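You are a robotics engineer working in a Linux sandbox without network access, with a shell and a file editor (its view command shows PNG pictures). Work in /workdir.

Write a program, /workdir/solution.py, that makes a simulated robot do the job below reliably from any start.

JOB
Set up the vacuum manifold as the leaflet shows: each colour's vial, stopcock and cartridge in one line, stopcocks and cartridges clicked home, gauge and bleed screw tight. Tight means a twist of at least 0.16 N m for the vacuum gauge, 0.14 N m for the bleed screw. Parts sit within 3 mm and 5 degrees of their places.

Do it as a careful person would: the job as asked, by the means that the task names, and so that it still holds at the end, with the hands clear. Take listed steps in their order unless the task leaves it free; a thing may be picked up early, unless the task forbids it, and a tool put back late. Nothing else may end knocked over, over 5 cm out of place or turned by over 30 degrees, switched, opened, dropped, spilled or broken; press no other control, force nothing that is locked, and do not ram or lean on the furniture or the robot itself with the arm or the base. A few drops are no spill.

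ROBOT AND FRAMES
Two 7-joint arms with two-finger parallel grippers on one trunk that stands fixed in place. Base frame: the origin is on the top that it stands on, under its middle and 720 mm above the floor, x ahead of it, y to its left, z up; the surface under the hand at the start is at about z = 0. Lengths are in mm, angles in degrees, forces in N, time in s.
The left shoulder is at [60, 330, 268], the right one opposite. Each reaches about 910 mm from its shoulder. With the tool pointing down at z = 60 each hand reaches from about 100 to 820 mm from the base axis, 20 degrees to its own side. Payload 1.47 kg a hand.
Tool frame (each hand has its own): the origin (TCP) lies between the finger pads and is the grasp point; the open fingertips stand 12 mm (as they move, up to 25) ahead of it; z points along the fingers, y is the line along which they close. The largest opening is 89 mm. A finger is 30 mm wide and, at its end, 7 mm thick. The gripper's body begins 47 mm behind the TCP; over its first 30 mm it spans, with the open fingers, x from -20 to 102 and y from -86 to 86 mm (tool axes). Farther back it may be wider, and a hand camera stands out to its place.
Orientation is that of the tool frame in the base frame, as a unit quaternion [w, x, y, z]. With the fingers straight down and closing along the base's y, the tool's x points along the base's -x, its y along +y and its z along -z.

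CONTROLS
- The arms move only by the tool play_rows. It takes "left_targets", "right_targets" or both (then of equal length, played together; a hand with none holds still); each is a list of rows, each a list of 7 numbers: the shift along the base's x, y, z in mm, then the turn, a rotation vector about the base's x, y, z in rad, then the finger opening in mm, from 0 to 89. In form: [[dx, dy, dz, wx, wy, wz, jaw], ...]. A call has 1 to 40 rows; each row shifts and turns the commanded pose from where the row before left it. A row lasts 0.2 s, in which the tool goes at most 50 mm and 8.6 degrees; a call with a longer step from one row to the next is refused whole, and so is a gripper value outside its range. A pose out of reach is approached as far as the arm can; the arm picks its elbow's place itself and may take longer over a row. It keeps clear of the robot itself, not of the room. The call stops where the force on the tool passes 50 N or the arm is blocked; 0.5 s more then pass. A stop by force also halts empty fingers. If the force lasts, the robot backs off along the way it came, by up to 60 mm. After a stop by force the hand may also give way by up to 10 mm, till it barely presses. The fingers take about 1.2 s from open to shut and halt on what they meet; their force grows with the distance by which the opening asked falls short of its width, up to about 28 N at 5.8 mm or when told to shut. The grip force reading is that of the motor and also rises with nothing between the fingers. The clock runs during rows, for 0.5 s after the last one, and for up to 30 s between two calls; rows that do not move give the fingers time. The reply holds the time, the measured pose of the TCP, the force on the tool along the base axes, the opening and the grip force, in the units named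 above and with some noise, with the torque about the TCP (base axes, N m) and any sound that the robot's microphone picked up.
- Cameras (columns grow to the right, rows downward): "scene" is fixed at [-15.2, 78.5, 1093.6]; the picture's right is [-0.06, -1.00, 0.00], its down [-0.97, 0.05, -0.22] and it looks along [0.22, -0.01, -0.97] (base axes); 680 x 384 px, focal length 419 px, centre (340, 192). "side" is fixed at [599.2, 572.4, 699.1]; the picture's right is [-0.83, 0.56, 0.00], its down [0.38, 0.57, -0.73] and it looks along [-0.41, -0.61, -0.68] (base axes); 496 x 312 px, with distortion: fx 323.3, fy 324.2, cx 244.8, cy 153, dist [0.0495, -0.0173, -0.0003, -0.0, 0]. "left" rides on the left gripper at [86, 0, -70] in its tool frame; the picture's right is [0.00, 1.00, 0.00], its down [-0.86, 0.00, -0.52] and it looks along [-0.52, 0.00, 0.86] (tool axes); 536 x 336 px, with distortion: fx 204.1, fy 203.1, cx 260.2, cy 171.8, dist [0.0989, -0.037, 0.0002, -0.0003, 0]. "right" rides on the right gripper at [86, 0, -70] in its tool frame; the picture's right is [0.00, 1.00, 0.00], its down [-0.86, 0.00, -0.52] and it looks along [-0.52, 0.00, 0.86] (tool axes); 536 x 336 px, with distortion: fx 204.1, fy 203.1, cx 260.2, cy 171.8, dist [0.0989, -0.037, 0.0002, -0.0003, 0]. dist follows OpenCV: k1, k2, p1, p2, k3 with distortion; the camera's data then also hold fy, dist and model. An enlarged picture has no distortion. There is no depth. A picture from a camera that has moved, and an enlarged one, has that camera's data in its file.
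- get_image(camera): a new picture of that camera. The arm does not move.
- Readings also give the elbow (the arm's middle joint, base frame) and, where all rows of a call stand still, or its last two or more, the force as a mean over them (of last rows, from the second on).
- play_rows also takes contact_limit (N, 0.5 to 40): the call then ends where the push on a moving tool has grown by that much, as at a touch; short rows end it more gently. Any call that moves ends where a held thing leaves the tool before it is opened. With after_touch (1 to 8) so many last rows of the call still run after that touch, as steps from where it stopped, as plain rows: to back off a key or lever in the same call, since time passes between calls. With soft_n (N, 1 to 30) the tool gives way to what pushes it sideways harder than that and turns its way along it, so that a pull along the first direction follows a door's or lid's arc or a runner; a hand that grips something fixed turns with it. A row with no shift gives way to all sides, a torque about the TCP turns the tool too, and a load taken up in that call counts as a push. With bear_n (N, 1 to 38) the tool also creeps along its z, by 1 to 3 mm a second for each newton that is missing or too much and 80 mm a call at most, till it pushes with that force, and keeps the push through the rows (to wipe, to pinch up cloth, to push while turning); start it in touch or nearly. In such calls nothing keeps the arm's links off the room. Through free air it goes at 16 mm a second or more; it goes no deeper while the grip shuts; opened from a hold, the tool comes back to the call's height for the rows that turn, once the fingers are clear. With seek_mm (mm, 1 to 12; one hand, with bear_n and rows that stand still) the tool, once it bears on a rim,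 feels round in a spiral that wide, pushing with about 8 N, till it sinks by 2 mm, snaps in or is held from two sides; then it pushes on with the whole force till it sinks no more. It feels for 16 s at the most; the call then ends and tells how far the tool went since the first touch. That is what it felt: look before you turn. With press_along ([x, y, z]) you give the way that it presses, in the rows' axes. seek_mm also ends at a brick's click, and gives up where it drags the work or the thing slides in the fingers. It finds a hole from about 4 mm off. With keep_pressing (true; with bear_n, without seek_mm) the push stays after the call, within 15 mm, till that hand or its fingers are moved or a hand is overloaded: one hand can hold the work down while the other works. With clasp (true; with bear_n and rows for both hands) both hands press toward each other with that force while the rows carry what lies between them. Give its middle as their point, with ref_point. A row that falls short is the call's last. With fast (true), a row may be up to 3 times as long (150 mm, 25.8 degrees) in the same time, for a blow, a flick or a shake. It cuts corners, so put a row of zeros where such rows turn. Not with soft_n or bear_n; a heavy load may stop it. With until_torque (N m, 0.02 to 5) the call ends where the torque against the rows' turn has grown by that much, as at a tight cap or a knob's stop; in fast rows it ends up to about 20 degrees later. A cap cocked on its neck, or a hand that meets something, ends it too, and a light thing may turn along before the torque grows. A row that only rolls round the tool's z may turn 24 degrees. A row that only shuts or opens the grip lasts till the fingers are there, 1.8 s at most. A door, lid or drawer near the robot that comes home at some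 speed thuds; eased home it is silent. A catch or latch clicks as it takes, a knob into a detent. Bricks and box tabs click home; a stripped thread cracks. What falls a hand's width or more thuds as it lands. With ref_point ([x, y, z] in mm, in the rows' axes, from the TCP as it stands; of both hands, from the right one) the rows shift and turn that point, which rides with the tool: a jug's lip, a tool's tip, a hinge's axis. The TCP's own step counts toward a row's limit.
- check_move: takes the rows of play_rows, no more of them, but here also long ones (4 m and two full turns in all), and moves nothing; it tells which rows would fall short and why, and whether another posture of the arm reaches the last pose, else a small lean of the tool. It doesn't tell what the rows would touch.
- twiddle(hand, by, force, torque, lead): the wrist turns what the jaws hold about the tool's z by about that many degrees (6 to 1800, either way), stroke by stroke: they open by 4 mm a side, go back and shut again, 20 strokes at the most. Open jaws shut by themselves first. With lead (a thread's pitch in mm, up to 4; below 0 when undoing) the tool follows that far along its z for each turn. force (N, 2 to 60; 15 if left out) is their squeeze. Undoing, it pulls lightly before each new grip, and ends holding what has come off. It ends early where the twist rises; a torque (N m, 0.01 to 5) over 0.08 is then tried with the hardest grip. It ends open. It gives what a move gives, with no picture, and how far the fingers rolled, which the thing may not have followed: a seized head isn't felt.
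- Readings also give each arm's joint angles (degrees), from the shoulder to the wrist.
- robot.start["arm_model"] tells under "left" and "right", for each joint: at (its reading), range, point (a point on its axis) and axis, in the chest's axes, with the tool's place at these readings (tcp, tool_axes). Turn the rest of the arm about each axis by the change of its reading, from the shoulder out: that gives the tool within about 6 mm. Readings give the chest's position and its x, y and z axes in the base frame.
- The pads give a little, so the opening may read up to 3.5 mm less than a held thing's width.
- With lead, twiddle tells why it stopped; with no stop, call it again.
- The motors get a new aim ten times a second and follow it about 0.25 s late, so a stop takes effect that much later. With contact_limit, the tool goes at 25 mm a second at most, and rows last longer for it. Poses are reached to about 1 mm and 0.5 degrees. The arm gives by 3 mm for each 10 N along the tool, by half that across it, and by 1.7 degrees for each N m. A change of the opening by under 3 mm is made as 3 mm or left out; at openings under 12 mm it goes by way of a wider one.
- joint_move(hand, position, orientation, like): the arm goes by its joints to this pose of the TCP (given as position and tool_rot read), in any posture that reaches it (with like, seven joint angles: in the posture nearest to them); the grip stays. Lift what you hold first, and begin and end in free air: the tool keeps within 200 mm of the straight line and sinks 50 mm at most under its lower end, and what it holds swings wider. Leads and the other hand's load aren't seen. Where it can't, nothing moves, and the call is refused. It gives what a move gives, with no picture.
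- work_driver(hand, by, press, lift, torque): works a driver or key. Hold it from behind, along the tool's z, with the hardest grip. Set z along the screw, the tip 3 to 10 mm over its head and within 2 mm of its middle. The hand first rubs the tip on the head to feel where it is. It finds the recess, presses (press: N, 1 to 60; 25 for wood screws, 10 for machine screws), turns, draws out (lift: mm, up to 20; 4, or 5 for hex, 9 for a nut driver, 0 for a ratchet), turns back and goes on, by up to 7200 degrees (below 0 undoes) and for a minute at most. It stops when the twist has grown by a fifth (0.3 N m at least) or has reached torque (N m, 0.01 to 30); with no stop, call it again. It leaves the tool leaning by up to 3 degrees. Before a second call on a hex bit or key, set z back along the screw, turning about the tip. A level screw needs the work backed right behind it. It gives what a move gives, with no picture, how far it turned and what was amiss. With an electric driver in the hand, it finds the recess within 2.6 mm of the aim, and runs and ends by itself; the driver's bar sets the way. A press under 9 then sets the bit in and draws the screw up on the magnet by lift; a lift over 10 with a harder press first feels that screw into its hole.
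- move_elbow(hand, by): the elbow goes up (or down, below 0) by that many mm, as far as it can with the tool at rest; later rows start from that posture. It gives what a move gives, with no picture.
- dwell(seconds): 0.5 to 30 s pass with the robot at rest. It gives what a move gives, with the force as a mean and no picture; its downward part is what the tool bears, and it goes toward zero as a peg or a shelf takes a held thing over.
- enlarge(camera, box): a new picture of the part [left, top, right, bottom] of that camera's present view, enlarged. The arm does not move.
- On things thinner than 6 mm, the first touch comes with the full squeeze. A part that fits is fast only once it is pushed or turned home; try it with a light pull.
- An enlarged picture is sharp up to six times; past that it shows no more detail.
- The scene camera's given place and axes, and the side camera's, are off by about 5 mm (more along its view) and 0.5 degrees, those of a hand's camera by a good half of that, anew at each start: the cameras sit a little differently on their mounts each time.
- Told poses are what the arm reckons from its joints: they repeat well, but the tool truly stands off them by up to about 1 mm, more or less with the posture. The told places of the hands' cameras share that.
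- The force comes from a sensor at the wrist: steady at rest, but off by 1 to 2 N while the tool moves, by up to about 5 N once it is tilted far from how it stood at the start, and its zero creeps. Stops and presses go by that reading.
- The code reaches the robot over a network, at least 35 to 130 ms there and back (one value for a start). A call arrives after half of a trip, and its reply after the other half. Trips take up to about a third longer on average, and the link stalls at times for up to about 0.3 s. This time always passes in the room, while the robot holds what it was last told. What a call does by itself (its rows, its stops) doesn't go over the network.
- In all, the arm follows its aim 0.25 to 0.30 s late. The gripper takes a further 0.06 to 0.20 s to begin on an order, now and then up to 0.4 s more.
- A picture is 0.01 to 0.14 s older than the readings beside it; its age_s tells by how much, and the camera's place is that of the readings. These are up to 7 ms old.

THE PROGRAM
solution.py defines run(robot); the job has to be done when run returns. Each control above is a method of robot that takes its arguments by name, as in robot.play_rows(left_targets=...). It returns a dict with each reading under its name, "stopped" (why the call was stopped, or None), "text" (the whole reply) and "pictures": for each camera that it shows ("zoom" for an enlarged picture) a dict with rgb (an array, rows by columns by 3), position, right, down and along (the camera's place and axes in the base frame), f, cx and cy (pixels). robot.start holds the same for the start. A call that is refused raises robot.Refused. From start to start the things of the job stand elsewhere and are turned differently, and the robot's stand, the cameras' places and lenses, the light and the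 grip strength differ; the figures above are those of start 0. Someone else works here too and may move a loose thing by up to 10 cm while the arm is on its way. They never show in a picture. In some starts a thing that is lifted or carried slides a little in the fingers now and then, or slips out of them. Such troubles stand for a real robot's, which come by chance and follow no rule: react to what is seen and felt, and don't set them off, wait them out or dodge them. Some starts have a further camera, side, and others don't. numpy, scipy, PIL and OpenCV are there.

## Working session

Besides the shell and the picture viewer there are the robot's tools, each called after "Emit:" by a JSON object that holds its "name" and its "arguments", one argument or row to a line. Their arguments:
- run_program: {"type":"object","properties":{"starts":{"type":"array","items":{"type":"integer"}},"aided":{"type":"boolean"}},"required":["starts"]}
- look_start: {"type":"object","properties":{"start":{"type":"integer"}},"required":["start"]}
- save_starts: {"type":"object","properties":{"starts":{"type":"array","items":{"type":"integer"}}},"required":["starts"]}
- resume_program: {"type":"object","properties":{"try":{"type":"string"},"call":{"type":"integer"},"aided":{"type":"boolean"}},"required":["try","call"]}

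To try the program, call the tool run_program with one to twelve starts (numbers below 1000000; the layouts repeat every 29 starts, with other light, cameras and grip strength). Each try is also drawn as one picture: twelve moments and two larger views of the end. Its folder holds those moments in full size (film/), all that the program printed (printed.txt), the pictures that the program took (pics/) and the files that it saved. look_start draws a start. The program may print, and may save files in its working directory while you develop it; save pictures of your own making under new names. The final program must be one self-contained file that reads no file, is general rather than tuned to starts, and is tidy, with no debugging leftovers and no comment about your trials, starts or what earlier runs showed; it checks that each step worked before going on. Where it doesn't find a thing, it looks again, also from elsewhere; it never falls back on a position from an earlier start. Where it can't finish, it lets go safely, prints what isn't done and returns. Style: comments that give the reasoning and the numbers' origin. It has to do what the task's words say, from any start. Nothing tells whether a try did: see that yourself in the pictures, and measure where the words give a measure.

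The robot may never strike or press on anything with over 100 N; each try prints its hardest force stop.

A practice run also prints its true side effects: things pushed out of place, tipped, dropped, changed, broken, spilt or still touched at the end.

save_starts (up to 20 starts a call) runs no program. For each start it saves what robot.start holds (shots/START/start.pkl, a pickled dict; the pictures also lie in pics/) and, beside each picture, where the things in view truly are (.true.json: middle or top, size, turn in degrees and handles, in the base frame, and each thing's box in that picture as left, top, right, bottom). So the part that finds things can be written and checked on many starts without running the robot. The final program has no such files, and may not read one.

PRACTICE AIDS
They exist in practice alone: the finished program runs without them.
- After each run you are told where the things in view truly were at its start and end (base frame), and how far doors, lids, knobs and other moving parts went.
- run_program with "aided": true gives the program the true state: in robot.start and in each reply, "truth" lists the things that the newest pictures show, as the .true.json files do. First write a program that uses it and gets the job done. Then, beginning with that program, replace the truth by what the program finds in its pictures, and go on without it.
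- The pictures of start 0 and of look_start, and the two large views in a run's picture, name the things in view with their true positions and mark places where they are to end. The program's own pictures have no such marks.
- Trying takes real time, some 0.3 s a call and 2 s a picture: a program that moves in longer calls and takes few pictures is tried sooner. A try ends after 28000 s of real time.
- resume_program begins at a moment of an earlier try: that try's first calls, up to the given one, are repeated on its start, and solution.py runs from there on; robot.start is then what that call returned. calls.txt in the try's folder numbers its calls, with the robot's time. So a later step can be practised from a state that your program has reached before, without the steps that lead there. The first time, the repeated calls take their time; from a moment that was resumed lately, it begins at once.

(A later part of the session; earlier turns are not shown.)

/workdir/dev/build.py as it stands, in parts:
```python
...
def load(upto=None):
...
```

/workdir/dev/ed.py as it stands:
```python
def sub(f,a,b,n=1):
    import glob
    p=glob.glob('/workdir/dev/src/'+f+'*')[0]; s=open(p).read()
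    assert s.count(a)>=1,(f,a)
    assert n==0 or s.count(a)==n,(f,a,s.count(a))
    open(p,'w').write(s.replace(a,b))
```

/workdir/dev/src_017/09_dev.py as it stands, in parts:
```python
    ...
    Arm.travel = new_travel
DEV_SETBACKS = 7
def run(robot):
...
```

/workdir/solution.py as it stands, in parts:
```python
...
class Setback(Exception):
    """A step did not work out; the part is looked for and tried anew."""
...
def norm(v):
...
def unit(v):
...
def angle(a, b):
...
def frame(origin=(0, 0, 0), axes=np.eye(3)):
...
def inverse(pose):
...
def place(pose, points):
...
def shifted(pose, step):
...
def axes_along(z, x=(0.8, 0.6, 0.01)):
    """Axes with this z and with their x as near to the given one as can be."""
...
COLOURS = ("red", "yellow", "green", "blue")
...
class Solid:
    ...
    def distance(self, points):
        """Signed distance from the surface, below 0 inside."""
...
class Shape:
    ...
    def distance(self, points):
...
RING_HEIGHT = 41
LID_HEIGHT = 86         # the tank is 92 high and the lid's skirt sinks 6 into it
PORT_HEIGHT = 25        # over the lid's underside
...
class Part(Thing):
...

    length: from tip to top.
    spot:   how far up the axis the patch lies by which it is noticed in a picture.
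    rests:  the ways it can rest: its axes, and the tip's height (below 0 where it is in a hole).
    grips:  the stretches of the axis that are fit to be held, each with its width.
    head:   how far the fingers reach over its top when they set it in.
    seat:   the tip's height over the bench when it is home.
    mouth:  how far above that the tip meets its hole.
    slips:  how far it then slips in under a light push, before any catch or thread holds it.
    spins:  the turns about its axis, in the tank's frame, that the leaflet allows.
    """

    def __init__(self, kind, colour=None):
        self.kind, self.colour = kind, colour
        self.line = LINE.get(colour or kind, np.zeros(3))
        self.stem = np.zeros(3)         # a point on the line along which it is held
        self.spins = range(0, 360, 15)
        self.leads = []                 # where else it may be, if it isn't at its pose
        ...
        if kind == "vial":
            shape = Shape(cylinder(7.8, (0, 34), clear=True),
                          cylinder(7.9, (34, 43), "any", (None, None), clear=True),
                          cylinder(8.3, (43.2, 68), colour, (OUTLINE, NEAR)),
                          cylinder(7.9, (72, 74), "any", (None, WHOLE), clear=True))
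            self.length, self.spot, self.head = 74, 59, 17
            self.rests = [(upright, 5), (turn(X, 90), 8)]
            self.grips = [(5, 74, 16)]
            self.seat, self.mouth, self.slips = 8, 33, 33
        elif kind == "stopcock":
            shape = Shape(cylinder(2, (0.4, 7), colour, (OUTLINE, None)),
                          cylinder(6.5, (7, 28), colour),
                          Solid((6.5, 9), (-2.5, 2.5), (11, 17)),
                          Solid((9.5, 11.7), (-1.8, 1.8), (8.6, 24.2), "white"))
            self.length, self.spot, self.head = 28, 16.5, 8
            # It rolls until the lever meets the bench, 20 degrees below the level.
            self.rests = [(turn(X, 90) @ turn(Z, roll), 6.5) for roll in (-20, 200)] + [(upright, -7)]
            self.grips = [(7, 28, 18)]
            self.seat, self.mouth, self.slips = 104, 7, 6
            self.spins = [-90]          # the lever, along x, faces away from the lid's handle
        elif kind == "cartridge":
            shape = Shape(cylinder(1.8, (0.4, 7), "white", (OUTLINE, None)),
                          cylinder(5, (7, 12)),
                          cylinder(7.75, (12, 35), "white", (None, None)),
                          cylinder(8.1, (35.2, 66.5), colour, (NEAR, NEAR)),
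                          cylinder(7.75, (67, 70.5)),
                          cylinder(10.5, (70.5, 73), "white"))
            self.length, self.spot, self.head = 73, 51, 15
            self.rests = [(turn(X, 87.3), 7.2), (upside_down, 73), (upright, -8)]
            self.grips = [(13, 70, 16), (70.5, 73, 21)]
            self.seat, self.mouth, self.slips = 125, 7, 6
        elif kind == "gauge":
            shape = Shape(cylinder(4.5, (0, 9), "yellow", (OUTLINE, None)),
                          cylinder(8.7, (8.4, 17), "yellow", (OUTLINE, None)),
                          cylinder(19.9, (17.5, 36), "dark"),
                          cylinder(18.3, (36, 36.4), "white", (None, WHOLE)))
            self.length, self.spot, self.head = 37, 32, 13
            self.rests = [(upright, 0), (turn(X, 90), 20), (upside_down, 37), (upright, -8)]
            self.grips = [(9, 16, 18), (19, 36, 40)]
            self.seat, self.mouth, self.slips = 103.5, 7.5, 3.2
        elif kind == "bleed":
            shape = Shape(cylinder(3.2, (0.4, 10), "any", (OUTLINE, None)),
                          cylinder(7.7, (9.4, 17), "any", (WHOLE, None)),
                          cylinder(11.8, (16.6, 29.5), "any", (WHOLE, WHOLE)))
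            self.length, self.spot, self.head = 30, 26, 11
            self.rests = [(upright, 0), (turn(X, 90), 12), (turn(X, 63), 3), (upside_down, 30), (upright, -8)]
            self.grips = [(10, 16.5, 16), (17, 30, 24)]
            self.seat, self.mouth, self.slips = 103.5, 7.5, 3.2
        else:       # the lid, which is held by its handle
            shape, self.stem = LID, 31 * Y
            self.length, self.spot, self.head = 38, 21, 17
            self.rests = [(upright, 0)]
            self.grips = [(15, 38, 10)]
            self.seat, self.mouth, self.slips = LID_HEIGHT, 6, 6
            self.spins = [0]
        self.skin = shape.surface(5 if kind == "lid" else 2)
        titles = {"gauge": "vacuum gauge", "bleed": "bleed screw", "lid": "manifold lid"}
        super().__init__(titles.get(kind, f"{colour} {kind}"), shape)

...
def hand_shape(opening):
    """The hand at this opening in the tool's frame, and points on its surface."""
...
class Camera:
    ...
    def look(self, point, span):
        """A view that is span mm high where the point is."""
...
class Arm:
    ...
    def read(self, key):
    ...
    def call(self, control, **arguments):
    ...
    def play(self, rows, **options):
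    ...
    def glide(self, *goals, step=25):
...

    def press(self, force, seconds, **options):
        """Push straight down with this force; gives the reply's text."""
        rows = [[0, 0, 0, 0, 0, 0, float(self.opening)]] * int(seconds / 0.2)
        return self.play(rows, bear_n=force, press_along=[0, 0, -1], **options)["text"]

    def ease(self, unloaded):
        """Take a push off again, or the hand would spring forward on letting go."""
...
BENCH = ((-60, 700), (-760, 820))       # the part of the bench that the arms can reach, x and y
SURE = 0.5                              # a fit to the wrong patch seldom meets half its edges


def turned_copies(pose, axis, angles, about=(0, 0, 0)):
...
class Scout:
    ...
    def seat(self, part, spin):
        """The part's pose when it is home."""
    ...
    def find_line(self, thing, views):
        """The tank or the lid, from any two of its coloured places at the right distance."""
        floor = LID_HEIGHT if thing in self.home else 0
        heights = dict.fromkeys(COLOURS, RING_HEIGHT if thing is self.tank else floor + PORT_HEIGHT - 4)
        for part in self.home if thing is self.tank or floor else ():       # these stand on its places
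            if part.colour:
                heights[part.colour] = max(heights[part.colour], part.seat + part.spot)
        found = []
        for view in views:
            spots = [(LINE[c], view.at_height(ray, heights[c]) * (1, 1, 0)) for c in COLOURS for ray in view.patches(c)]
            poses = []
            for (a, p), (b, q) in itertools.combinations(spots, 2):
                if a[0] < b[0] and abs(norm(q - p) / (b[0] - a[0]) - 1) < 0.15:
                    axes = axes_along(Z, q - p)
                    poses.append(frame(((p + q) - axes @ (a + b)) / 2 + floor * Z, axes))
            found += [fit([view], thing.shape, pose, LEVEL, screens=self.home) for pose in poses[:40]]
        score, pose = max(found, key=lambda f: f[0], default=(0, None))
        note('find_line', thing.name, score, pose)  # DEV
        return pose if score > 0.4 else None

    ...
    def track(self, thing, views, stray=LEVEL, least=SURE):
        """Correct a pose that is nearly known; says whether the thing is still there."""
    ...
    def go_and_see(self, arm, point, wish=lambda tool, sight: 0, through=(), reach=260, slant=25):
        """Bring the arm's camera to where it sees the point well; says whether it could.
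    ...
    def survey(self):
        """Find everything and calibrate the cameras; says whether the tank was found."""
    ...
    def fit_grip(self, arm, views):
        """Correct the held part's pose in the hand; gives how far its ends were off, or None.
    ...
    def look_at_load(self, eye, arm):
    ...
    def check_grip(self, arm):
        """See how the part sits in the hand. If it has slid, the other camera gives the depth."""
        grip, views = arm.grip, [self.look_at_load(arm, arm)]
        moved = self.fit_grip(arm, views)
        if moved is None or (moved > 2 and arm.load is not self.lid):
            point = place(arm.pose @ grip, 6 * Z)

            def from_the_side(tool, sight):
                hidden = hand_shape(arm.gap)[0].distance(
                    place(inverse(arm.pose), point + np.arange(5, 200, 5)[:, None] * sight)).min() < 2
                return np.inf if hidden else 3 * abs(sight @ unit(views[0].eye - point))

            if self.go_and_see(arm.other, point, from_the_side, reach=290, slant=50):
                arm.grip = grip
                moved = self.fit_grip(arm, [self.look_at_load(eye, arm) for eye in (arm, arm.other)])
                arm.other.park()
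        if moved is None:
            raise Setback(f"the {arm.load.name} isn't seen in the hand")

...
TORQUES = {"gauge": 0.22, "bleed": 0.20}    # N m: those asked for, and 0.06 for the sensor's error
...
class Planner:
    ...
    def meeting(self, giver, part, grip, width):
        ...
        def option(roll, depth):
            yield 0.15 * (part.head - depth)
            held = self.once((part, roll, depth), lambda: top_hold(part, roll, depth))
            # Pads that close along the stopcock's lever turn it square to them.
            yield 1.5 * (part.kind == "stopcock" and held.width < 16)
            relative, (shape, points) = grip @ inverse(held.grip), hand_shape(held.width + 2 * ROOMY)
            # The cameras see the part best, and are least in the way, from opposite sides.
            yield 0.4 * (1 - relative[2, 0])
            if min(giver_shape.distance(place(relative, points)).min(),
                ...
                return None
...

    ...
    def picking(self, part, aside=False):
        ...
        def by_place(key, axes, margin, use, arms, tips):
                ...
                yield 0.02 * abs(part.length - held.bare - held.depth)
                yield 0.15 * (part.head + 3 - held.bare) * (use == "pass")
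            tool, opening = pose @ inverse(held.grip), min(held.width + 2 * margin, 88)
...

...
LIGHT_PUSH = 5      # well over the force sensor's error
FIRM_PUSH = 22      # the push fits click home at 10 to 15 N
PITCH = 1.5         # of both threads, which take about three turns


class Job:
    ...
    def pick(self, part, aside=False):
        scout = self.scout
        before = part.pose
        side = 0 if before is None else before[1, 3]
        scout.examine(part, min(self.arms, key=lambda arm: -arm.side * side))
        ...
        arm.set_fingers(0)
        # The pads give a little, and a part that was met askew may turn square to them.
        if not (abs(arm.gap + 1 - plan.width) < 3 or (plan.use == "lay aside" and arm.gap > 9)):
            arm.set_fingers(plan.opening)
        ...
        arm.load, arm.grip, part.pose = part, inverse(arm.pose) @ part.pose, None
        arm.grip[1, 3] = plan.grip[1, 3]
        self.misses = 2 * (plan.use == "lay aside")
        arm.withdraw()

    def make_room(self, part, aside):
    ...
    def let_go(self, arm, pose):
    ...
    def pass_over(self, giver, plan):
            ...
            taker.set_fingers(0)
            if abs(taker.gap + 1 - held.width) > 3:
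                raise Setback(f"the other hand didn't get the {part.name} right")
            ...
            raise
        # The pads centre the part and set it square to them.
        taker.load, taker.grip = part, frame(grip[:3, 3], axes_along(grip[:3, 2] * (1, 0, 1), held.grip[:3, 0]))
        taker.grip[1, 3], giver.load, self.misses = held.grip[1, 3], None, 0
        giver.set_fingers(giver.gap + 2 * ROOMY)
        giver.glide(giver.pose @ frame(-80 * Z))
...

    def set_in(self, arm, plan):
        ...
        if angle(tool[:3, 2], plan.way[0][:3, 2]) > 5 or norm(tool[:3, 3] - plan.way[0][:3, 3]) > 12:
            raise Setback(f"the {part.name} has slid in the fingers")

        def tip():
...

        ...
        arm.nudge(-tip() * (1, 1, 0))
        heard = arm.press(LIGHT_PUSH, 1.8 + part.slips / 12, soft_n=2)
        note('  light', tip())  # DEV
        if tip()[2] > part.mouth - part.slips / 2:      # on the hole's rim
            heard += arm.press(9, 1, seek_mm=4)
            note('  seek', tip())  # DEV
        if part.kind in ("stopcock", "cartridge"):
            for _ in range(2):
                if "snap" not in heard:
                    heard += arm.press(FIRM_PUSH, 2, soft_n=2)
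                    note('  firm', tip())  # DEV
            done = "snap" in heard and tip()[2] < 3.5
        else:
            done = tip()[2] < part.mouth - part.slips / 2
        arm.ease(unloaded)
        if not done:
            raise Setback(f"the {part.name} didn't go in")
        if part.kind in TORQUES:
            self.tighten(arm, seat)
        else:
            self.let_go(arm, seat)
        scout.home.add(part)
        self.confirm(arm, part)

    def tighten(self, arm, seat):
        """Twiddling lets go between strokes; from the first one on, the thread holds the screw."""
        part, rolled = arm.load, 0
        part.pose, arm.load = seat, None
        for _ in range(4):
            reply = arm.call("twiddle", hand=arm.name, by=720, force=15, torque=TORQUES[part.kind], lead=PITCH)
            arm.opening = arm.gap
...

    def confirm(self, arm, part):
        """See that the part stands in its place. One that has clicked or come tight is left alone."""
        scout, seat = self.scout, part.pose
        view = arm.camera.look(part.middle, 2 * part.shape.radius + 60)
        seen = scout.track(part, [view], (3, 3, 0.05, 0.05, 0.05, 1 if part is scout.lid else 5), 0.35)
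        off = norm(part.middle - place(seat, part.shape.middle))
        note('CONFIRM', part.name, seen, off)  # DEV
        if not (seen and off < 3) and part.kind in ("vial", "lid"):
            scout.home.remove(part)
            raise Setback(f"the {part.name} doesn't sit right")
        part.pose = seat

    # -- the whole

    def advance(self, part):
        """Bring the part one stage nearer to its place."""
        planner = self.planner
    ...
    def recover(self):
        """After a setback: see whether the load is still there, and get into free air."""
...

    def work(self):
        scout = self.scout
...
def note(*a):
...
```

```bash
cd /workdir && python - <<'E'
import sys; sys.path.insert(0,'dev')
from ed import sub
# ---- shapes
sub('02','''    slips:  how far it then slips in under a light push, before any catch or thread holds it.
''','''    inside: a light push takes the tip to below this height over the seat, unless it is on the rim.
''')
sub('02','self.seat, self.mouth, self.slips = 8, 33, 33','self.seat, self.mouth, self.inside = 8, 33, 3')
sub('02','self.seat, self.mouth, self.slips = 104, 7, 6','self.seat, self.mouth, self.inside = 104, 7, 4')
sub('02','self.seat, self.mouth, self.slips = 125, 7, 6','self.seat, self.mouth, self.inside = 125, 7, 4')
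sub('02','''            self.grips = [(9, 16, 18), (19, 36, 40)]
            self.seat, self.mouth, self.slips = 103.5, 7.5, 3.2''','''            self.grips = [(9, 16, 18), (19, 36, 40)]
            self.seat, self.mouth, self.inside = 103.5, 7.5, 5.5''')
sub('02','self.seat, self.mouth, self.slips = 103.5, 7.5, 3.2','self.seat, self.mouth, self.inside = 103.5, 7.5, 6.3')
sub('02','self.seat, self.mouth, self.slips = LID_HEIGHT, 6, 6','self.seat, self.mouth, self.inside = LID_HEIGHT, 6, 3')
sub('02','self.length, self.spot, self.head = 28, 16.5, 8','self.length, self.spot, self.head = 28, 16.5, 10')
# ---- press
sub('04','''    def press(self, force, seconds, **options):
        """Push straight down with this force; gives the reply's text."""
        rows = [[0, 0, 0, 0, 0, 0, float(self.opening)]] * int(seconds / 0.2)
        return self.play(rows, bear_n=force, press_along=[0, 0, -1], **options)["text"]
''','''    def press(self, force, unloaded, **options):
        """Creep straight down till the hand bears this force; gives what the replies said."""
        text = ""
        for _ in range(4):
            reply = self.play([[0, 0, 0, 0, 0, 0, float(self.opening)]] * 10,
                              bear_n=force, press_along=[0, 0, -1], **options)
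            text += reply["text"]
            if (self.read("ft_force") - unloaded)[2] > 0.7 * force or reply["stopped"]:
                break
        return text
''')
# ---- check_grip
sub('05','''        grip, views = arm.grip, [self.look_at_load(arm, arm)]
        moved = self.fit_grip(arm, views)
        if moved is None or (moved > 2 and arm.load is not self.lid):
            point = place(arm.pose @ grip, 6 * Z)

            def from_the_side(tool, sight):
                hidden = hand_shape(arm.gap)[0].distance(
                    place(inverse(arm.pose), point + np.arange(5, 200, 5)[:, None] * sight)).min() < 2
                return np.inf if hidden else 3 * abs(sight @ unit(views[0].eye - point))

            if self.go_and_see(arm.other, point, from_the_side, reach=290, slant=50):
                arm.grip = grip
                moved''','''        own = self.look_at_load(arm, arm)
        moved = self.fit_grip(arm, [own])
        if moved is None or (moved > 2.5 and arm.load is not self.lid):
            point = place(arm.pose @ arm.grip, 6 * Z)

            def from_behind(tool, sight):
                """Square to the own camera's sight, and between the fingers."""
                hidden = hand_shape(arm.gap)[0].distance(
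                    place(inverse(arm.pose), point + np.arange(5, 200, 5)[:, None] * sight)).min() < 2
                return np.inf if hidden else 3 * (abs(sight @ unit(own.eye - point)) + abs(sight @ arm.pose[:3, 1]))

            if self.go_and_see(arm.other, point, from_behind, reach=290, slant=50):
                moved''')
# ---- lid on the tank but not home
sub('05','''        floor = LID_HEIGHT if thing in self.home else 0
        heights = dict.fromkeys(COLOURS, RING_HEIGHT if thing is self.tank else floor + PORT_HEIGHT - 4)
        for part in self.home if thing is self.tank or floor else ():       # these stand on its places
            if part.colour:
                heights[part.colour] = max(heights[part.colour], part.seat + part.spot)
        found = []
        for view in views:
''','''        floors = [0] if thing is self.tank else [LID_HEIGHT] if thing in self.home else [0, LID_HEIGHT + 3]
        found = []
        for view, floor in itertools.product(views, floors):
            heights = dict.fromkeys(COLOURS, RING_HEIGHT if thing is self.tank else floor + PORT_HEIGHT - 4)
            for part in self.home if thing is self.tank or floor else ():       # these stand on its places
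                if part.colour:
                    heights[part.colour] = max(heights[part.colour], part.seat + part.spot)
''')
# ---- plan
sub('06','''            # Pads that close along the stopcock's lever turn it square to them.
            yield 1.5 * (part.kind == "stopcock" and held.width < 16)
''','')
sub('06','''yield 0.15 * (part.head + 3 - held.bare) * (use == "pass")''','''yield 0.3 * (part.head + 2.5 - held.bare) * (use == "pass")''')
# ---- job
sub('07','''PITCH = 1.5         # of both threads, which take about three turns
''','''PITCH = 1.2         # between those of the two threads, which take three to six turns


def caught(part, width, gap):
    """Whether the fingers have stopped on the part. The pads give by up to 3.5 mm, and they may
    miss a stopcock's lever and close on its 13 mm body."""
    return (13 if part.kind == "stopcock" else width) - 4 < gap < width + 2


def centred(part, grip, gap):
    """The grip with the part's stem where the shut pads leave it: midway, but for a lever."""
    offset = -np.sign(grip[1, 0]) * max(gap - 13, 0) / 2 * (part.kind == "stopcock")
    return shifted(grip, (offset - place(grip, part.stem + part.length * Z)[1]) * Y)
''')
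sub('07','''        # The pads give a little, and a part that was met askew may turn square to them.
        if not (abs(arm.gap + 1 - plan.width) < 3 or (plan.use == "lay aside" and arm.gap > 9)):''','''        # A part that was met askew may turn square to the pads.
        if not (caught(part, plan.width, arm.gap) or (plan.use == "lay aside" and arm.gap > 9)):''')
sub('07','''        arm.grip[1, 3] = plan.grip[1, 3]
''','''        arm.grip[1, 3] = plan.grip[1, 3]
        if plan.use != "lay aside":
            arm.grip = centred(part, arm.grip, arm.gap)
''')
sub('07','''            if abs(taker.gap + 1 - held.width) > 3:''','''            if not caught(part, held.width, taker.gap):''')
sub('07','''        # The pads centre the part and set it square to them.
        taker.load, taker.grip = part, frame(grip[:3, 3], axes_along(grip[:3, 2] * (1, 0, 1), held.grip[:3, 0]))
        taker.grip[1, 3], giver.load, self.misses = held.grip[1, 3], None, 0
''','''        # The pads set the part square to them.
        grip = frame(grip[:3, 3], axes_along(grip[:3, 2] * (1, 0, 1), grip[:3, 0]))
        taker.load, taker.grip, giver.load, self.misses = part, centred(part, grip, taker.gap), None, 0
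''')
sub('07','''            raise Setback(f"the {part.name} has slid in the fingers")
''','''            note('SLID', part.name)  # DEV
            return      # it has slid in the fingers; the next stage plans for the grip as it is now
''')
sub('07','''        heard = arm.press(LIGHT_PUSH, 1.8 + part.slips / 12, soft_n=2)
        note('  light', tip())  # DEV
        if tip()[2] > part.mouth - part.slips / 2:      # on the hole's rim
            heard += arm.press(9, 1, seek_mm=4)
            note('  seek', tip())  # DEV
        if part.kind in ("stopcock", "cartridge"):
            for _ in range(2):
                if "snap" not in heard:
                    heard += arm.press(FIRM_PUSH, 2, soft_n=2)
                    note('  firm', tip())  # DEV
            done = "snap" in heard and tip()[2] < 3.5
        else:
            done = tip()[2] < part.mouth - part.slips / 2
        arm.ease(unloaded)
        if not done:
            raise Setback(f"the {part.name} didn't go in")
        if part.kind in TORQUES:
            self.tighten(arm, seat)
        else:
            self.let_go(arm, seat)
        scout.home.add(part)
        self.confirm(arm, part)
''','''        heard = arm.press(LIGHT_PUSH, unloaded, soft_n=2)
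        note('  light', part.kind, tip())  # DEV
        if tip()[2] > min(part.inside, 4):      # perhaps on the hole's rim
            heard += arm.press(9, unloaded, seek_mm=4)
            note('  seek', part.kind, tip())  # DEV
        done = tip()[2] < part.inside
        if part.kind in ("stopcock", "cartridge"):
            for _ in range(2):
                if "snap" not in heard and tip()[2] < part.mouth:
                    heard += arm.press(FIRM_PUSH, unloaded, soft_n=2)
                    note('  firm', part.kind, tip())  # DEV
            done = "snap" in heard
        arm.ease(unloaded)
        if not done:
            raise Setback(f"the {part.name} didn't go in")
        if part.kind == "vial":
            self.stand_up(arm)
        if part.kind in TORQUES:
            self.tighten(arm, seat)
        else:
            self.let_go(arm, seat)
        scout.home.add(part)
        self.confirm(arm, part)

    def stand_up(self, arm):
        """Only its ring holds a vial, so it stays at whatever slant it is let go."""
        for _ in range(2):
            score, pose = self.scout.fit_in_ring(arm.load, [self.scout.look_at_load(arm, arm)])
            if score < IN_RING or angle(pose[:3, 2], Z) < 2.5:
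                return
            arm.grip = inverse(arm.pose) @ pose
            upright = frame(self.scout.seat(arm.load, 0)[:3, 3] + Z / 2, axes_along(Z, pose[:3, 0]))
            note('STAND UP', arm.load.name)  # DEV
            arm.glide(upright @ inverse(arm.grip))
''')
sub('07','''        part, rolled = arm.load, 0
        part.pose, arm.load = seat, None
        for _ in range(4):
            reply = arm.call("twiddle", hand=arm.name, by=720,''','''        part = arm.load
        part.pose, arm.load = seat, None
        for _ in range(3):
            reply = arm.call("twiddle", hand=arm.name, by=1440,''')
sub('07','''        view = arm.camera.look(part.middle, 2 * part.shape.radius + 60)
        seen = scout.track(part, [view], (3, 3, 0.05, 0.05, 0.05, 1 if part is scout.lid else 5), 0.35)
        off = norm(part.middle - place(seat, part.shape.middle))
        note('CONFIRM', part.name, seen, off)  # DEV
        if not (seen and off < 3) and part.kind in ("vial", "lid"):
            scout.home.remove(part)
            raise Setback(f"the {part.name} doesn't sit right")
        part.pose = seat
''','''        view = arm.camera.look(part.middle, 2 * part.shape.radius + 60)
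        if part.kind == "vial":
            score, part.pose = scout.fit_in_ring(part, [view])
            right = score > IN_RING and angle(part.pose[:3, 2], Z) < 3.5
        else:
            seen = scout.track(part, [view], (3, 3, 0.05, 0.05, 0.05, 1 if part is scout.lid else 5), 0.35)
            right = seen and norm(part.middle - place(seat, part.shape.middle)) < 3
        note('CONFIRM', part.name, right)  # DEV
        if not right and part.kind in ("vial", "lid"):
            scout.home.remove(part)
            raise Setback(f"the {part.name} doesn't sit right")
        part.pose = seat
''')
sub('05','''SURE = 0.5                              # a fit to the wrong patch seldom meets half its edges
''','''SURE = 0.5                              # a fit to the wrong patch seldom meets half its edges
IN_RING = 0.37                          # an empty ring meets under a third of a vial's
''')
sub('05','if score > 0.4:\n                return pose','if score > IN_RING:\n                return pose')
sub('07','''        scout = self.scout
        if scout.survey():
            for kinds''','''        scout = self.scout
        if self.look_around():
            for kinds''')
sub('07','''    def work(self):''','''    def look_around(self):
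        for _ in range(3):
            try:
                return self.scout.survey()
            except Setback as setback:
                print(setback)
                self.recover()
        return False

    def work(self):''')
E
grep -n slips dev/src/*; python dev/build.py && python -m pyflakes solution.py 2>/dev/null; python dev/tplan.py 2>&1 | tail -5; cat dev/tplan.py | head -60
```

```text
dev/src/06_plan.py:160:            # What slips out should fall on the bench, and not far.
015_start57 (layout 28) tank [330. 110.]
   yellow vial      [174. 448.  42.] l set in    cost 1.6 tilt 20 slope -0 z 87.2 w 16.6/31 top [-2.2  0.   9.5] up 0 25.4s
   blue vial        [219. 449.  42.] l set in    cost 0.9 tilt 12 slope -0 z 87.8 w 16.6/31 top [-1.3 -0.   9.2] up 0 9.7s
   vacuum gauge     [ 166. -220.   18.] r set in    cost 2.3 tilt 0 slope -0 z 47.5 w 39.8/54 top [ 0.  -0.  10.5] up 0 22.4s
   blue stopcock    [425. -70.   6.] r lay aside cost 8.7 tilt 0 slope 0 z 26.5 w 27.6/42 top [  8.  -13.8  20. ] up 0 1.6s
import sys; sys.path.insert(0,'/workdir/dev')
from rv import *
from multiprocessing import Pool
import os
def state(d):
    f=f'/tmp/state_{d}.pkl'
    if os.path.exists(f'/workdir/runs/{d}/state.pkl'): return pickle.load(open(f'/workdir/runs/{d}/state.pkl','rb'))
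    if not os.path.exists(f):
        r=Run(d); sc=r.sc; quiet(); V=[r.view(i) for i in range(4)]
        for t in sc.holders+sc.leaflets: t.pose=None
        sc.find_furniture(V); sc.lid.pose=sc.find_line(sc.lid,V); sc.take_stock(V)
        for p in sc.parts:
            U=r.used(p.name)
            if len(U)>1 and all(v.shows(p.middle) for v in U[:2]):
                q=sc.locate(p,U[:2]); p.pose=p.pose if q is None else q
        pickle.dump([t.pose for t in sc.room.things],open(f,'wb'))
    return pickle.load(open(f,'rb'))
def world(d):
    start=int(d.split('start')[1])
    class R: start=pickle.load(open(f'/workdir/shots/{int(d.split("start")[1])%29}/start.pkl','rb'))
    room=S.Room(); rd=dict(R.start); A=[S.Arm(R,n,room,rd) for n in('left','right')]; A[0].other,A[1].other=A[1],A[0]
    sc=S.Scout(room,A)
    for t,p in zip(room.things,state(d)): t.pose=p
    return sc
def one(d):
    quiet(); sc=world(d); pl=S.Planner(sc); s=f"{d} (layout {int(d.split('start')[1])%29}) tank {sc.tank.pose[:2,3].round()}\n"
    P=sc.parts
    for group in (P[:4],[sc.lid],P[12:],P[4:8],P[8:12]):
        for p in group:
            if p.pose is None: s+=f'   {p.name} no pose\n'; continue
            t0=time.time(); pl.known={}; plan=pl.picking(p); dt=time.time()-t0
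            if plan is None: s+=f'   {p.name:16s} {p.middle.round()} NONE {dt:.1f}s\n'
            else:
                t=plan.way[0]; top=S.place(plan.grip,p.length*S.Z)
                line=f"   {p.name:16s} {p.middle.round()} {plan.arm.name[0]} {plan.use:9s} cost {plan.cost:.1f} tilt {S.angle(t[:3,2],-S.Z):.0f} slope {np.degrees(np.arcsin(t[2,1])):.0f} z {t[2,3]:.1f} w {plan.width:.1f}/{plan.opening:.0f} top {top.round(1)} up {plan.way[2][2,3]-plan.way[1][2,3]:.0f} {dt:.1f}s\n"
                if 'all' in sys.argv or plan.cost>(4.2 if plan.use=='pass' else 2.2) or dt>5: s+=line
            p.pose=sc.seat(p,p.spins[0]); sc.home.add(p)
    return s
if __name__=='__main__':
    runs=[a for a in sys.argv[1:] if a!='all'] or [d.split('/')[-1] for d in sorted(glob.glob('/workdir/runs/015*'))]
    for s in Pool(2).imap(one,runs): print(s,end='',flush=True)
```

```bash
cd /workdir && sed -i 's/^DEV_SETBACKS = 7/DEV_SETBACKS = 9/' dev/src/09_dev.py && python dev/build.py && python -c "
import solution"
```

```text
(no output)
```

Emit:
{"name": "run_program", "arguments": {
  "starts": [58,59,60,62,64,65,66,67],
  "aided": true
}}

```text
start 58: the program ran to its end; ended at 760 s after 471 calls; force stops 0; side effects: none; picture: runs/018_start58/film.png
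truly, at the start (base frame, mm): manifold lid middle [131.0, 59.0, 19.0], turned 93.0 degrees; red collection vial middle [347.0, 313.0, 42.0], turned -76.0 degrees; yellow collection vial middle [258.0, 290.0, 42.0], turned -76.0 degrees; green collection vial middle [392.0, 324.0, 42.0], turned -76.0 degrees; blue collection vial middle [303.0, 301.0, 42.0], turned -76.0 degrees; vacuum gauge middle [345.0, -359.0, 19.0], turned -73.0 degrees; bleed screw middle [39.0, -175.0, 15.0], turned -120.0 degrees; red stopcock middle [437.0, 77.0, 6.0], turned -179.0 degrees; yellow stopcock middle [366.0, -88.0, 5.0], turned -163.0 degrees; green stopcock middle [391.0, -331.0, 6.0], turned 29.0 degrees; blue stopcock middle [45.0, -93.0, 6.0], turned 142.0 degrees; red cartridge middle [392.0, 191.0, 9.0], turned 47.0 degrees; yellow cartridge middle [383.0, 8.0, 9.0], turned -164.0 degrees; green cartridge middle [415.0, -79.0, 9.0], turned -135.0 degrees; blue cartridge middle [106.0, -154.0, 9.0], turned 15.0 degrees; leaflet middle [559.0, 60.0, 133.0], turned -90.0 degrees
truly, at the end (base frame, mm): manifold lid middle [108.0, 138.0, 19.0], turned 80.0 degrees; red collection vial middle [274.0, 123.0, 45.0], turned -39.0 degrees; yellow collection vial middle [274.0, 81.0, 45.0], turned -103.0 degrees; green collection vial middle [274.0, 39.0, 45.0], turned 110.0 degrees; blue collection vial middle [274.0, -3.0, 45.0], turned -63.0 degrees; vacuum gauge middle [95.0, 33.0, 36.0], turned 75.0 degrees; bleed screw middle [77.0, -229.0, 13.0], turned -146.0 degrees; red stopcock middle [437.0, 77.0, 6.0], turned -179.0 degrees; yellow stopcock middle [366.0, -88.0, 5.0], turned -163.0 degrees; green stopcock middle [391.0, -331.0, 6.0], turned 29.0 degrees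; blue stopcock middle [45.0, -93.0, 6.0], turned 142.0 degrees; red cartridge middle [392.0, 191.0, 9.0], turned 47.0 degrees; yellow cartridge middle [383.0, 8.0, 9.0], turned -164.0 degrees; green cartridge middle [415.0, -79.0, 9.0], turned -135.0 degrees; blue cartridge middle [106.0, -154.0, 9.0], turned 15.0 degrees; manifold tank middle [280.0, 60.0, 46.0], turned -90.0 degrees
the vacuum gauge doesn't come tight
the fingers didn't get the bleed screw right
the bleed screw isn't where it was
the manifold lid can't be found
the manifold lid can't be found
the left arm was stopped on its way: stopped (left hand): the held thing left the tool; the commanded pose is now the measured one
the bleed screw isn't where it was
the fingers didn't get the vacuum gauge right
the bleed screw isn't where it was
the bleed screw isn't where it was
dev stop

start 59: the program ran to its end; ended at 1157 s after 635 calls; force stops 0; side effects: sp cart yellow is still touched; picture: runs/018_start59/film.png
truly, at the start (base frame, mm): manifold lid middle [273.0, 419.0, 19.0], turned 9.0 degrees; red collection vial middle [306.0, 530.0, 42.0], turned -87.0 degrees; yellow collection vial middle [214.0, 526.0, 42.0], turned -87.0 degrees; green collection vial middle [352.0, 533.0, 42.0], turned -87.0 degrees; blue collection vial middle [260.0, 528.0, 42.0], turned -87.0 degrees; vacuum gauge middle [89.0, 65.0, 19.0], turned 83.0 degrees; bleed screw middle [408.0, 157.0, 15.0], turned -58.0 degrees; red stopcock middle [171.0, 93.0, 5.0], turned -61.0 degrees; yellow stopcock middle [453.0, 54.0, 6.0], turned -36.0 degrees; green stopcock middle [71.0, -82.0, 6.0], turned -83.0 degrees; blue stopcock middle [479.0, 177.0, 6.0], turned 163.0 degrees; red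 cartridge middle [216.0, 238.0, 9.0], turned 82.0 degrees; yellow cartridge middle [424.0, -142.0, 9.0], turned -70.0 degrees; green cartridge middle [471.0, -56.0, 9.0], turned -109.0 degrees; blue cartridge middle [349.0, -212.0, 9.0], turned -32.0 degrees; vial holder middle [283.0, 529.0, 13.0], turned -87.0 degrees
truly, at the end (base frame, mm): manifold lid middle [329.0, 210.0, 105.0], turned -90.0 degrees; red collection vial middle [324.0, 274.0, 45.0], turned 140.0 degrees; yellow collection vial middle [323.0, 231.0, 45.0], turned 170.0 degrees; green collection vial middle [324.0, 190.0, 45.0], turned 149.0 degrees; blue collection vial middle [324.0, 147.0, 45.0], turned 10.0 degrees; vacuum gauge middle [324.0, 316.0, 122.0], turned 137.0 degrees; bleed screw middle [323.0, 104.0, 118.0], turned 33.0 degrees; red stopcock middle [321.0, 272.0, 118.0], turned -73.0 degrees; yellow stopcock middle [321.0, 231.0, 118.0], turned -92.0 degrees; green stopcock middle [321.0, 189.0, 118.0], turned -90.0 degrees; blue stopcock middle [321.0, 147.0, 118.0], turned -92.0 degrees; red cartridge middle [216.0, 238.0, 9.0], turned 82.0 degrees; yellow cartridge middle [330.0, -1.0, 240.0], turned -144.0 degrees; green cartridge middle [170.0, 117.0, 9.0], turned -81.0 degrees; blue cartridge middle [337.0, -249.0, 9.0], turned -173.0 degrees; fittings holder middle [320.0, -45.0, 8.0], turned -90.0 degrees
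the right arm has no clear way
the right arm has no clear way
the right arm has no clear way
the other hand can't get at the green cartridge
the other hand can't get at the green cartridge
the other hand can't get at the yellow cartridge
the other hand can't get at the yellow cartridge
the other hand can't get at the blue cartridge
the other hand can't get at the blue cartridge
the other hand can't get at the yellow cartridge
dev stop

start 60: the program ran to its end; ended at 1282 s after 700 calls; force stops 0; side effects: sp cart red is still touched; picture: runs/018_start60/film.png
truly, at the start (base frame, mm): manifold lid middle [272.0, 415.0, 19.0], turned 11.0 degrees; red collection vial middle [273.0, 575.0, 42.0], turned -69.0 degrees; yellow collection vial middle [187.0, 541.0, 42.0], turned -69.0 degrees; green collection vial middle [316.0, 592.0, 42.0], turned -69.0 degrees; blue collection vial middle [230.0, 558.0, 42.0], turned -69.0 degrees; vacuum gauge middle [448.0, 34.0, 19.0], turned -115.0 degrees; bleed screw middle [458.0, 180.0, 15.0], turned 87.0 degrees; red stopcock middle [338.0, -223.0, 6.0], turned 80.0 degrees; yellow stopcock middle [138.0, 6.0, 6.0], turned -75.0 degrees; green stopcock middle [574.0, -30.0, 6.0], turned 165.0 degrees; blue stopcock middle [387.0, 290.0, 5.0], turned 31.0 degrees; red cartridge middle [142.0, 123.0, 9.0], turned 43.0 degrees; yellow cartridge middle [473.0, -174.0, 9.0], turned 168.0 degrees; green cartridge middle [212.0, 192.0, 9.0], turned 13.0 degrees; blue cartridge middle [171.0, 59.0, 9.0], turned -3.0 degrees; leaflet middle [586.0, 247.0, 133.0], turned -90.0 degrees
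truly, at the end (base frame, mm): manifold lid middle [330.0, 211.0, 105.0], turned -90.0 degrees; red collection vial middle [324.0, 273.0, 45.0], turned -136.0 degrees; yellow collection vial middle [324.0, 232.0, 45.0], turned 180.0 degrees; green collection vial middle [325.0, 189.0, 45.0], turned 75.0 degrees; blue collection vial middle [324.0, 147.0, 45.0], turned 72.0 degrees; vacuum gauge middle [324.0, 317.0, 122.0], turned 86.0 degrees; bleed screw middle [324.0, 105.0, 118.0], turned 117.0 degrees; red stopcock middle [321.0, 274.0, 118.0], turned -91.0 degrees; yellow stopcock middle [321.0, 232.0, 118.0], turned -91.0 degrees; green stopcock middle [321.0, 190.0, 118.0], turned -92.0 degrees; blue stopcock middle [321.0, 147.0, 118.0], turned -78.0 degrees; red cartridge middle [330.0, -1.0, 169.0], turned -112.0 degrees; yellow cartridge middle [339.0, -250.0, 9.0], turned -171.0 degrees; green cartridge middle [531.0, -88.0, 9.0], turned 81.0 degrees; blue cartridge middle [500.0, -212.0, 9.0], turned -80.0 degrees; fittings holder middle [320.0, -45.0, 8.0], turned -90.0 degrees
the fingers didn't get the red stopcock right
the other hand can't get at the yellow cartridge
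the other hand can't get at the yellow cartridge
the other hand can't get at the green cartridge
the other hand can't get at the green cartridge
the other hand can't get at the blue cartridge
the other hand can't get at the blue cartridge
the other hand can't get at the red cartridge
the other hand can't get at the red cartridge
the other hand can't get at the red cartridge
dev stop

start 62: the program ran to its end; ended at 1463 s after 770 calls; force stops 0; side effects: sp cart green is still touched; picture: runs/018_start62/film.png
truly, at the start (base frame, mm): manifold lid middle [291.0, 222.0, 19.0], turned 7.0 degrees; red collection vial middle [397.0, 376.0, 42.0], turned -76.0 degrees; yellow collection vial middle [308.0, 353.0, 42.0], turned -76.0 degrees; green collection vial middle [442.0, 387.0, 42.0], turned -76.0 degrees; blue collection vial middle [352.0, 364.0, 42.0], turned -76.0 degrees; vacuum gauge middle [328.0, -390.0, 19.0], turned -179.0 degrees; bleed screw middle [471.0, -120.0, 15.0], turned -152.0 degrees; red stopcock middle [109.0, -225.0, 6.0], turned 161.0 degrees; yellow stopcock middle [510.0, -305.0, 5.0], turned 93.0 degrees; green stopcock middle [440.0, 132.0, 6.0], turned -35.0 degrees; blue stopcock middle [68.0, -79.0, 6.0], turned -12.0 degrees; red cartridge middle [444.0, 15.0, 9.0], turned 68.0 degrees; yellow cartridge middle [442.0, -91.0, 9.0], turned -76.0 degrees; green cartridge middle [141.0, -187.0, 9.0], turned -77.0 degrees; blue cartridge middle [402.0, -147.0, 9.0], turned 79.0 degrees; manifold tank middle [330.0, 10.0, 46.0], turned -90.0 degrees
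truly, at the end (base frame, mm): manifold lid middle [329.0, 10.0, 105.0], turned -90.0 degrees; red collection vial middle [323.0, 73.0, 45.0], turned -160.0 degrees; yellow collection vial middle [323.0, 30.0, 45.0], turned -105.0 degrees; green collection vial middle [323.0, -12.0, 45.0], turned 92.0 degrees; blue collection vial middle [324.0, -53.0, 45.0], turned -168.0 degrees; bleed screw middle [324.0, -96.0, 118.0], turned 106.0 degrees; yellow stopcock middle [320.0, 31.0, 118.0], turned -93.0 degrees; green stopcock middle [320.0, -11.0, 118.0], turned -95.0 degrees; blue stopcock middle [321.0, -53.0, 118.0], turned -94.0 degrees; red cartridge middle [391.0, 246.0, 9.0], turned -141.0 degrees; yellow cartridge middle [171.0, 152.0, 9.0], turned 80.0 degrees; green cartridge middle [331.0, -201.0, 169.0], turned -124.0 degrees; blue cartridge middle [247.0, 235.0, 9.0], turned -46.0 degrees; fittings holder middle [320.0, -245.0, 8.0], turned -90.0 degrees; manifold tank middle [329.0, 9.0, 46.0], turned -90.0 degrees; leaflet middle [605.0, 23.0, 133.0], turned -89.0 degrees
the other hand can't get at the red stopcock
the other hand can't get at the green cartridge
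the other hand can't get at the green cartridge
the other hand can't get at the red cartridge
the other hand can't get at the red cartridge
the other hand can't get at the yellow cartridge
the other hand can't get at the yellow cartridge
the other hand can't get at the blue cartridge
the other hand can't get at the blue cartridge
the other hand can't get at the green cartridge
dev stop

start 64: the program ran to its end; ended at 850 s after 317 calls; force stops 0; side effects: sp cock yellow is still touched; picture: runs/018_start64/film.png
truly, at the start (base frame, mm): manifold lid middle [171.0, 72.0, 19.0], turned -72.0 degrees; red collection vial middle [349.0, 310.0, 42.0], turned -86.0 degrees; yellow collection vial middle [257.0, 304.0, 42.0], turned -86.0 degrees; green collection vial middle [395.0, 313.0, 42.0], turned -86.0 degrees; blue collection vial middle [303.0, 307.0, 42.0], turned -86.0 degrees; vacuum gauge middle [117.0, -113.0, 19.0], turned 126.0 degrees; bleed screw middle [499.0, -332.0, 15.0], turned 68.0 degrees; red stopcock middle [183.0, -171.0, 6.0], turned -66.0 degrees; yellow stopcock middle [291.0, -439.0, 6.0], turned -48.0 degrees; green stopcock middle [489.0, -222.0, 5.0], turned -47.0 degrees; blue stopcock middle [167.0, -258.0, 6.0], turned 81.0 degrees; red cartridge middle [425.0, -1.0, 9.0], turned 170.0 degrees; yellow cartridge middle [239.0, -94.0, 9.0], turned -175.0 degrees; green cartridge middle [438.0, -95.0, 9.0], turned 60.0 degrees; blue cartridge middle [234.0, -140.0, 9.0], turned -19.0 degrees; leaflet middle [592.0, 13.0, 133.0], turned -93.0 degrees
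truly, at the end (base frame, mm): manifold lid middle [329.0, -40.0, 105.0], turned -89.0 degrees; red collection vial middle [323.0, 23.0, 45.0], turned 104.0 degrees; yellow collection vial middle [323.0, -19.0, 45.0], turned 37.0 degrees; green collection vial middle [324.0, -61.0, 45.0], turned 119.0 degrees; blue collection vial middle [323.0, -104.0, 45.0], turned -28.0 degrees; vacuum gauge middle [322.0, 66.0, 122.0], turned 150.0 degrees; bleed screw middle [325.0, -146.0, 118.0], turned 79.0 degrees; red stopcock middle [183.0, -171.0, 6.0], turned -66.0 degrees; yellow stopcock middle [330.0, 198.0, 170.0], turned 134.0 degrees; green stopcock middle [489.0, -222.0, 5.0], turned -47.0 degrees; blue stopcock middle [167.0, -258.0, 6.0], turned 81.0 degrees; red cartridge middle [425.0, -1.0, 9.0], turned 170.0 degrees; yellow cartridge middle [239.0, -94.0, 9.0], turned -175.0 degrees; green cartridge middle [438.0, -95.0, 9.0], turned 60.0 degrees; blue cartridge middle [234.0, -140.0, 9.0], turned -19.0 degrees; vial holder middle [326.0, 309.0, 13.0], turned -86.0 degrees
the right arm has no clear way
the left arm has no clear way
the left arm has no clear way
the left arm has no clear way
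the left arm has no clear way
the left arm has no clear way
the left arm has no clear way
the left arm has no clear way
the left arm has no clear way
the left arm has no clear way
dev stop

start 65: the program ran to its end; ended at 2051 s after 1397 calls; force stops 0; side effects: none; picture: runs/018_start65/film.png
truly, at the start (base frame, mm): manifold lid middle [341.0, 320.0, 19.0], turned -11.0 degrees; red collection vial middle [262.0, 434.0, 42.0], turned -95.0 degrees; yellow collection vial middle [171.0, 443.0, 42.0], turned -95.0 degrees; green collection vial middle [308.0, 430.0, 42.0], turned -95.0 degrees; blue collection vial middle [217.0, 439.0, 42.0], turned -95.0 degrees; vacuum gauge middle [263.0, -288.0, 19.0], turned -38.0 degrees; bleed screw middle [351.0, -296.0, 15.0], turned 140.0 degrees; red stopcock middle [414.0, 188.0, 6.0], turned -50.0 degrees; yellow stopcock middle [220.0, 195.0, 5.0], turned -17.0 degrees; green stopcock middle [218.0, 43.0, 5.0], turned -53.0 degrees; blue stopcock middle [492.0, -130.0, 6.0], turned -100.0 degrees; red cartridge middle [444.0, 95.0, 9.0], turned 57.0 degrees; yellow cartridge middle [482.0, -188.0, 9.0], turned -136.0 degrees; green cartridge middle [89.0, -64.0, 9.0], turned 110.0 degrees; blue cartridge middle [167.0, -114.0, 9.0], turned 15.0 degrees; manifold tank middle [330.0, 110.0, 46.0], turned -90.0 degrees
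truly, at the end (base frame, mm): manifold lid middle [72.0, -76.0, 29.0], turned -154.0 degrees; red collection vial middle [323.0, 172.0, 45.0], turned -132.0 degrees; yellow collection vial middle [324.0, 130.0, 45.0], turned 44.0 degrees; green collection vial middle [324.0, 88.0, 45.0], turned -68.0 degrees; blue collection vial middle [325.0, 46.0, 45.0], turned 54.0 degrees; vacuum gauge middle [164.0, -25.0, 53.0], turned -12.0 degrees; bleed screw middle [-27.0, -116.0, 34.0], turned -166.0 degrees; red stopcock middle [414.0, 188.0, 6.0], turned -50.0 degrees; yellow stopcock middle [220.0, 195.0, 5.0], turned -17.0 degrees; green stopcock middle [218.0, 43.0, 5.0], turned -53.0 degrees; blue stopcock middle [492.0, -130.0, 6.0], turned -100.0 degrees; red cartridge middle [444.0, 95.0, 9.0], turned 57.0 degrees; yellow cartridge middle [482.0, -188.0, 9.0], turned -136.0 degrees; green cartridge middle [148.0, -65.0, 9.0], turned 18.0 degrees; blue cartridge middle [167.0, -114.0, 9.0], turned 15.0 degrees; pump head middle [320.0, -650.0, 62.0], turned -90.0 degrees
the vacuum gauge didn't go in
the vacuum gauge doesn't come tight
the manifold lid can't be found
the manifold lid can't be found
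the vacuum gauge can't be found
the vacuum gauge can't be found
the vacuum gauge can't be found
the vacuum gauge can't be found
the vacuum gauge can't be found
the vacuum gauge can't be found
dev stop

start 66: the program ran to its end; ended at 1212 s after 627 calls; force stops 0; side effects: sp cart green is still touched; picture: runs/018_start66/film.png
truly, at the start (base frame, mm): manifold lid middle [203.0, 187.0, 19.0], turned 78.0 degrees; red collection vial middle [406.0, 423.0, 42.0], turned -63.0 degrees; yellow collection vial middle [324.0, 381.0, 42.0], turned -63.0 degrees; green collection vial middle [447.0, 444.0, 42.0], turned -63.0 degrees; blue collection vial middle [365.0, 402.0, 42.0], turned -63.0 degrees; vacuum gauge middle [459.0, -90.0, 19.0], turned -66.0 degrees; bleed screw middle [475.0, -184.0, 15.0], turned -175.0 degrees; red stopcock middle [107.0, -142.0, 6.0], turned -100.0 degrees; yellow stopcock middle [182.0, -309.0, 5.0], turned 91.0 degrees; green stopcock middle [520.0, -169.0, 6.0], turned -93.0 degrees; blue stopcock middle [377.0, -308.0, 5.0], turned -66.0 degrees; red cartridge middle [445.0, 125.0, 9.0], turned -118.0 degrees; yellow cartridge middle [369.0, -275.0, 9.0], turned 161.0 degrees; green cartridge middle [438.0, -9.0, 9.0], turned -125.0 degrees; blue cartridge middle [249.0, -33.0, 9.0], turned 48.0 degrees; leaflet middle [609.0, 110.0, 133.0], turned -90.0 degrees
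truly, at the end (base frame, mm): manifold lid middle [329.0, 111.0, 105.0], turned -90.0 degrees; red collection vial middle [324.0, 173.0, 45.0], turned 179.0 degrees; yellow collection vial middle [324.0, 130.0, 45.0], turned 60.0 degrees; green collection vial middle [325.0, 89.0, 45.0], turned -139.0 degrees; blue collection vial middle [324.0, 47.0, 45.0], turned -169.0 degrees; vacuum gauge middle [324.0, 217.0, 122.0], turned 63.0 degrees; bleed screw middle [323.0, 5.0, 118.0], turned -84.0 degrees; red stopcock middle [321.0, 174.0, 118.0], turned -93.0 degrees; yellow stopcock middle [321.0, 132.0, 118.0], turned -90.0 degrees; green stopcock middle [321.0, 90.0, 118.0], turned -94.0 degrees; blue stopcock middle [321.0, 48.0, 118.0], turned -92.0 degrees; red cartridge middle [445.0, 125.0, 9.0], turned -118.0 degrees; yellow cartridge middle [169.0, 87.0, 9.0], turned -80.0 degrees; green cartridge middle [330.0, -100.0, 170.0], turned -86.0 degrees; blue cartridge middle [249.0, -33.0, 9.0], turned 48.0 degrees; fittings holder middle [320.0, -145.0, 8.0], turned -90.0 degrees
the right arm has no clear way
the right arm has no clear way
the right arm has no clear way
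the right arm has no clear way
the right arm can't reach all the way
joint_move was refused: it found no way there; nothing moved
the right arm can't reach all the way
the other hand can't get at the yellow cartridge
the other hand can't get at the yellow cartridge
the other hand can't get at the green cartridge
dev stop

start 67: the program ran to its end; ended at 1385 s after 696 calls; force stops 0; side effects: sp cart blue is still touched; picture: runs/018_start67/film.png
truly, at the start (base frame, mm): manifold lid middle [330.0, 245.0, 19.0], turned 2.0 degrees; red collection vial middle [309.0, 367.0, 42.0], turned -100.0 degrees; yellow collection vial middle [219.0, 383.0, 42.0], turned -100.0 degrees; green collection vial middle [354.0, 359.0, 42.0], turned -100.0 degrees; blue collection vial middle [264.0, 375.0, 42.0], turned -100.0 degrees; vacuum gauge middle [187.0, 30.0, 19.0], turned -78.0 degrees; bleed screw middle [502.0, -325.0, 15.0], turned -105.0 degrees; red stopcock middle [192.0, -74.0, 6.0], turned 125.0 degrees; yellow stopcock middle [430.0, -174.0, 6.0], turned -41.0 degrees; green stopcock middle [258.0, -100.0, 5.0], turned 127.0 degrees; blue stopcock middle [412.0, 64.0, 6.0], turned -112.0 degrees; red cartridge middle [430.0, -405.0, 9.0], turned -139.0 degrees; yellow cartridge middle [248.0, 90.0, 9.0], turned -99.0 degrees; green cartridge middle [167.0, -160.0, 9.0], turned 117.0 degrees; blue cartridge middle [381.0, -142.0, 9.0], turned 177.0 degrees; manifold tank middle [330.0, 10.0, 46.0], turned -90.0 degrees
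truly, at the end (base frame, mm): manifold lid middle [329.0, 11.0, 105.0], turned -90.0 degrees; red collection vial middle [325.0, 73.0, 45.0], turned -178.0 degrees; yellow collection vial middle [324.0, 30.0, 45.0], turned -69.0 degrees; green collection vial middle [324.0, -11.0, 45.0], turned 37.0 degrees; blue collection vial middle [324.0, -53.0, 45.0], turned 174.0 degrees; vacuum gauge middle [323.0, 117.0, 122.0], turned -97.0 degrees; bleed screw middle [323.0, -95.0, 118.0], turned 56.0 degrees; red stopcock middle [321.0, 74.0, 118.0], turned -92.0 degrees; yellow stopcock middle [321.0, 32.0, 118.0], turned -93.0 degrees; green stopcock middle [321.0, -10.0, 118.0], turned -91.0 degrees; blue stopcock middle [321.0, -52.0, 118.0], turned -94.0 degrees; red cartridge middle [194.0, -38.0, 9.0], turned -6.0 degrees; yellow cartridge middle [199.0, 91.0, 9.0], turned -81.0 degrees; green cartridge middle [320.0, 238.0, 9.0], turned -80.0 degrees; blue cartridge middle [330.0, -201.0, 169.0], turned -112.0 degrees; fittings holder middle [320.0, -245.0, 8.0], turned -90.0 degrees
the right arm has no clear way
the right arm has no clear way
the right arm has no clear way
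the other hand can't get at the red cartridge
the other hand can't get at the red cartridge
the other hand can't get at the green cartridge
the other hand can't get at the green cartridge
the other hand can't get at the yellow cartridge
the other hand can't get at the yellow cartridge
the other hand can't get at the blue cartridge
dev stop
```

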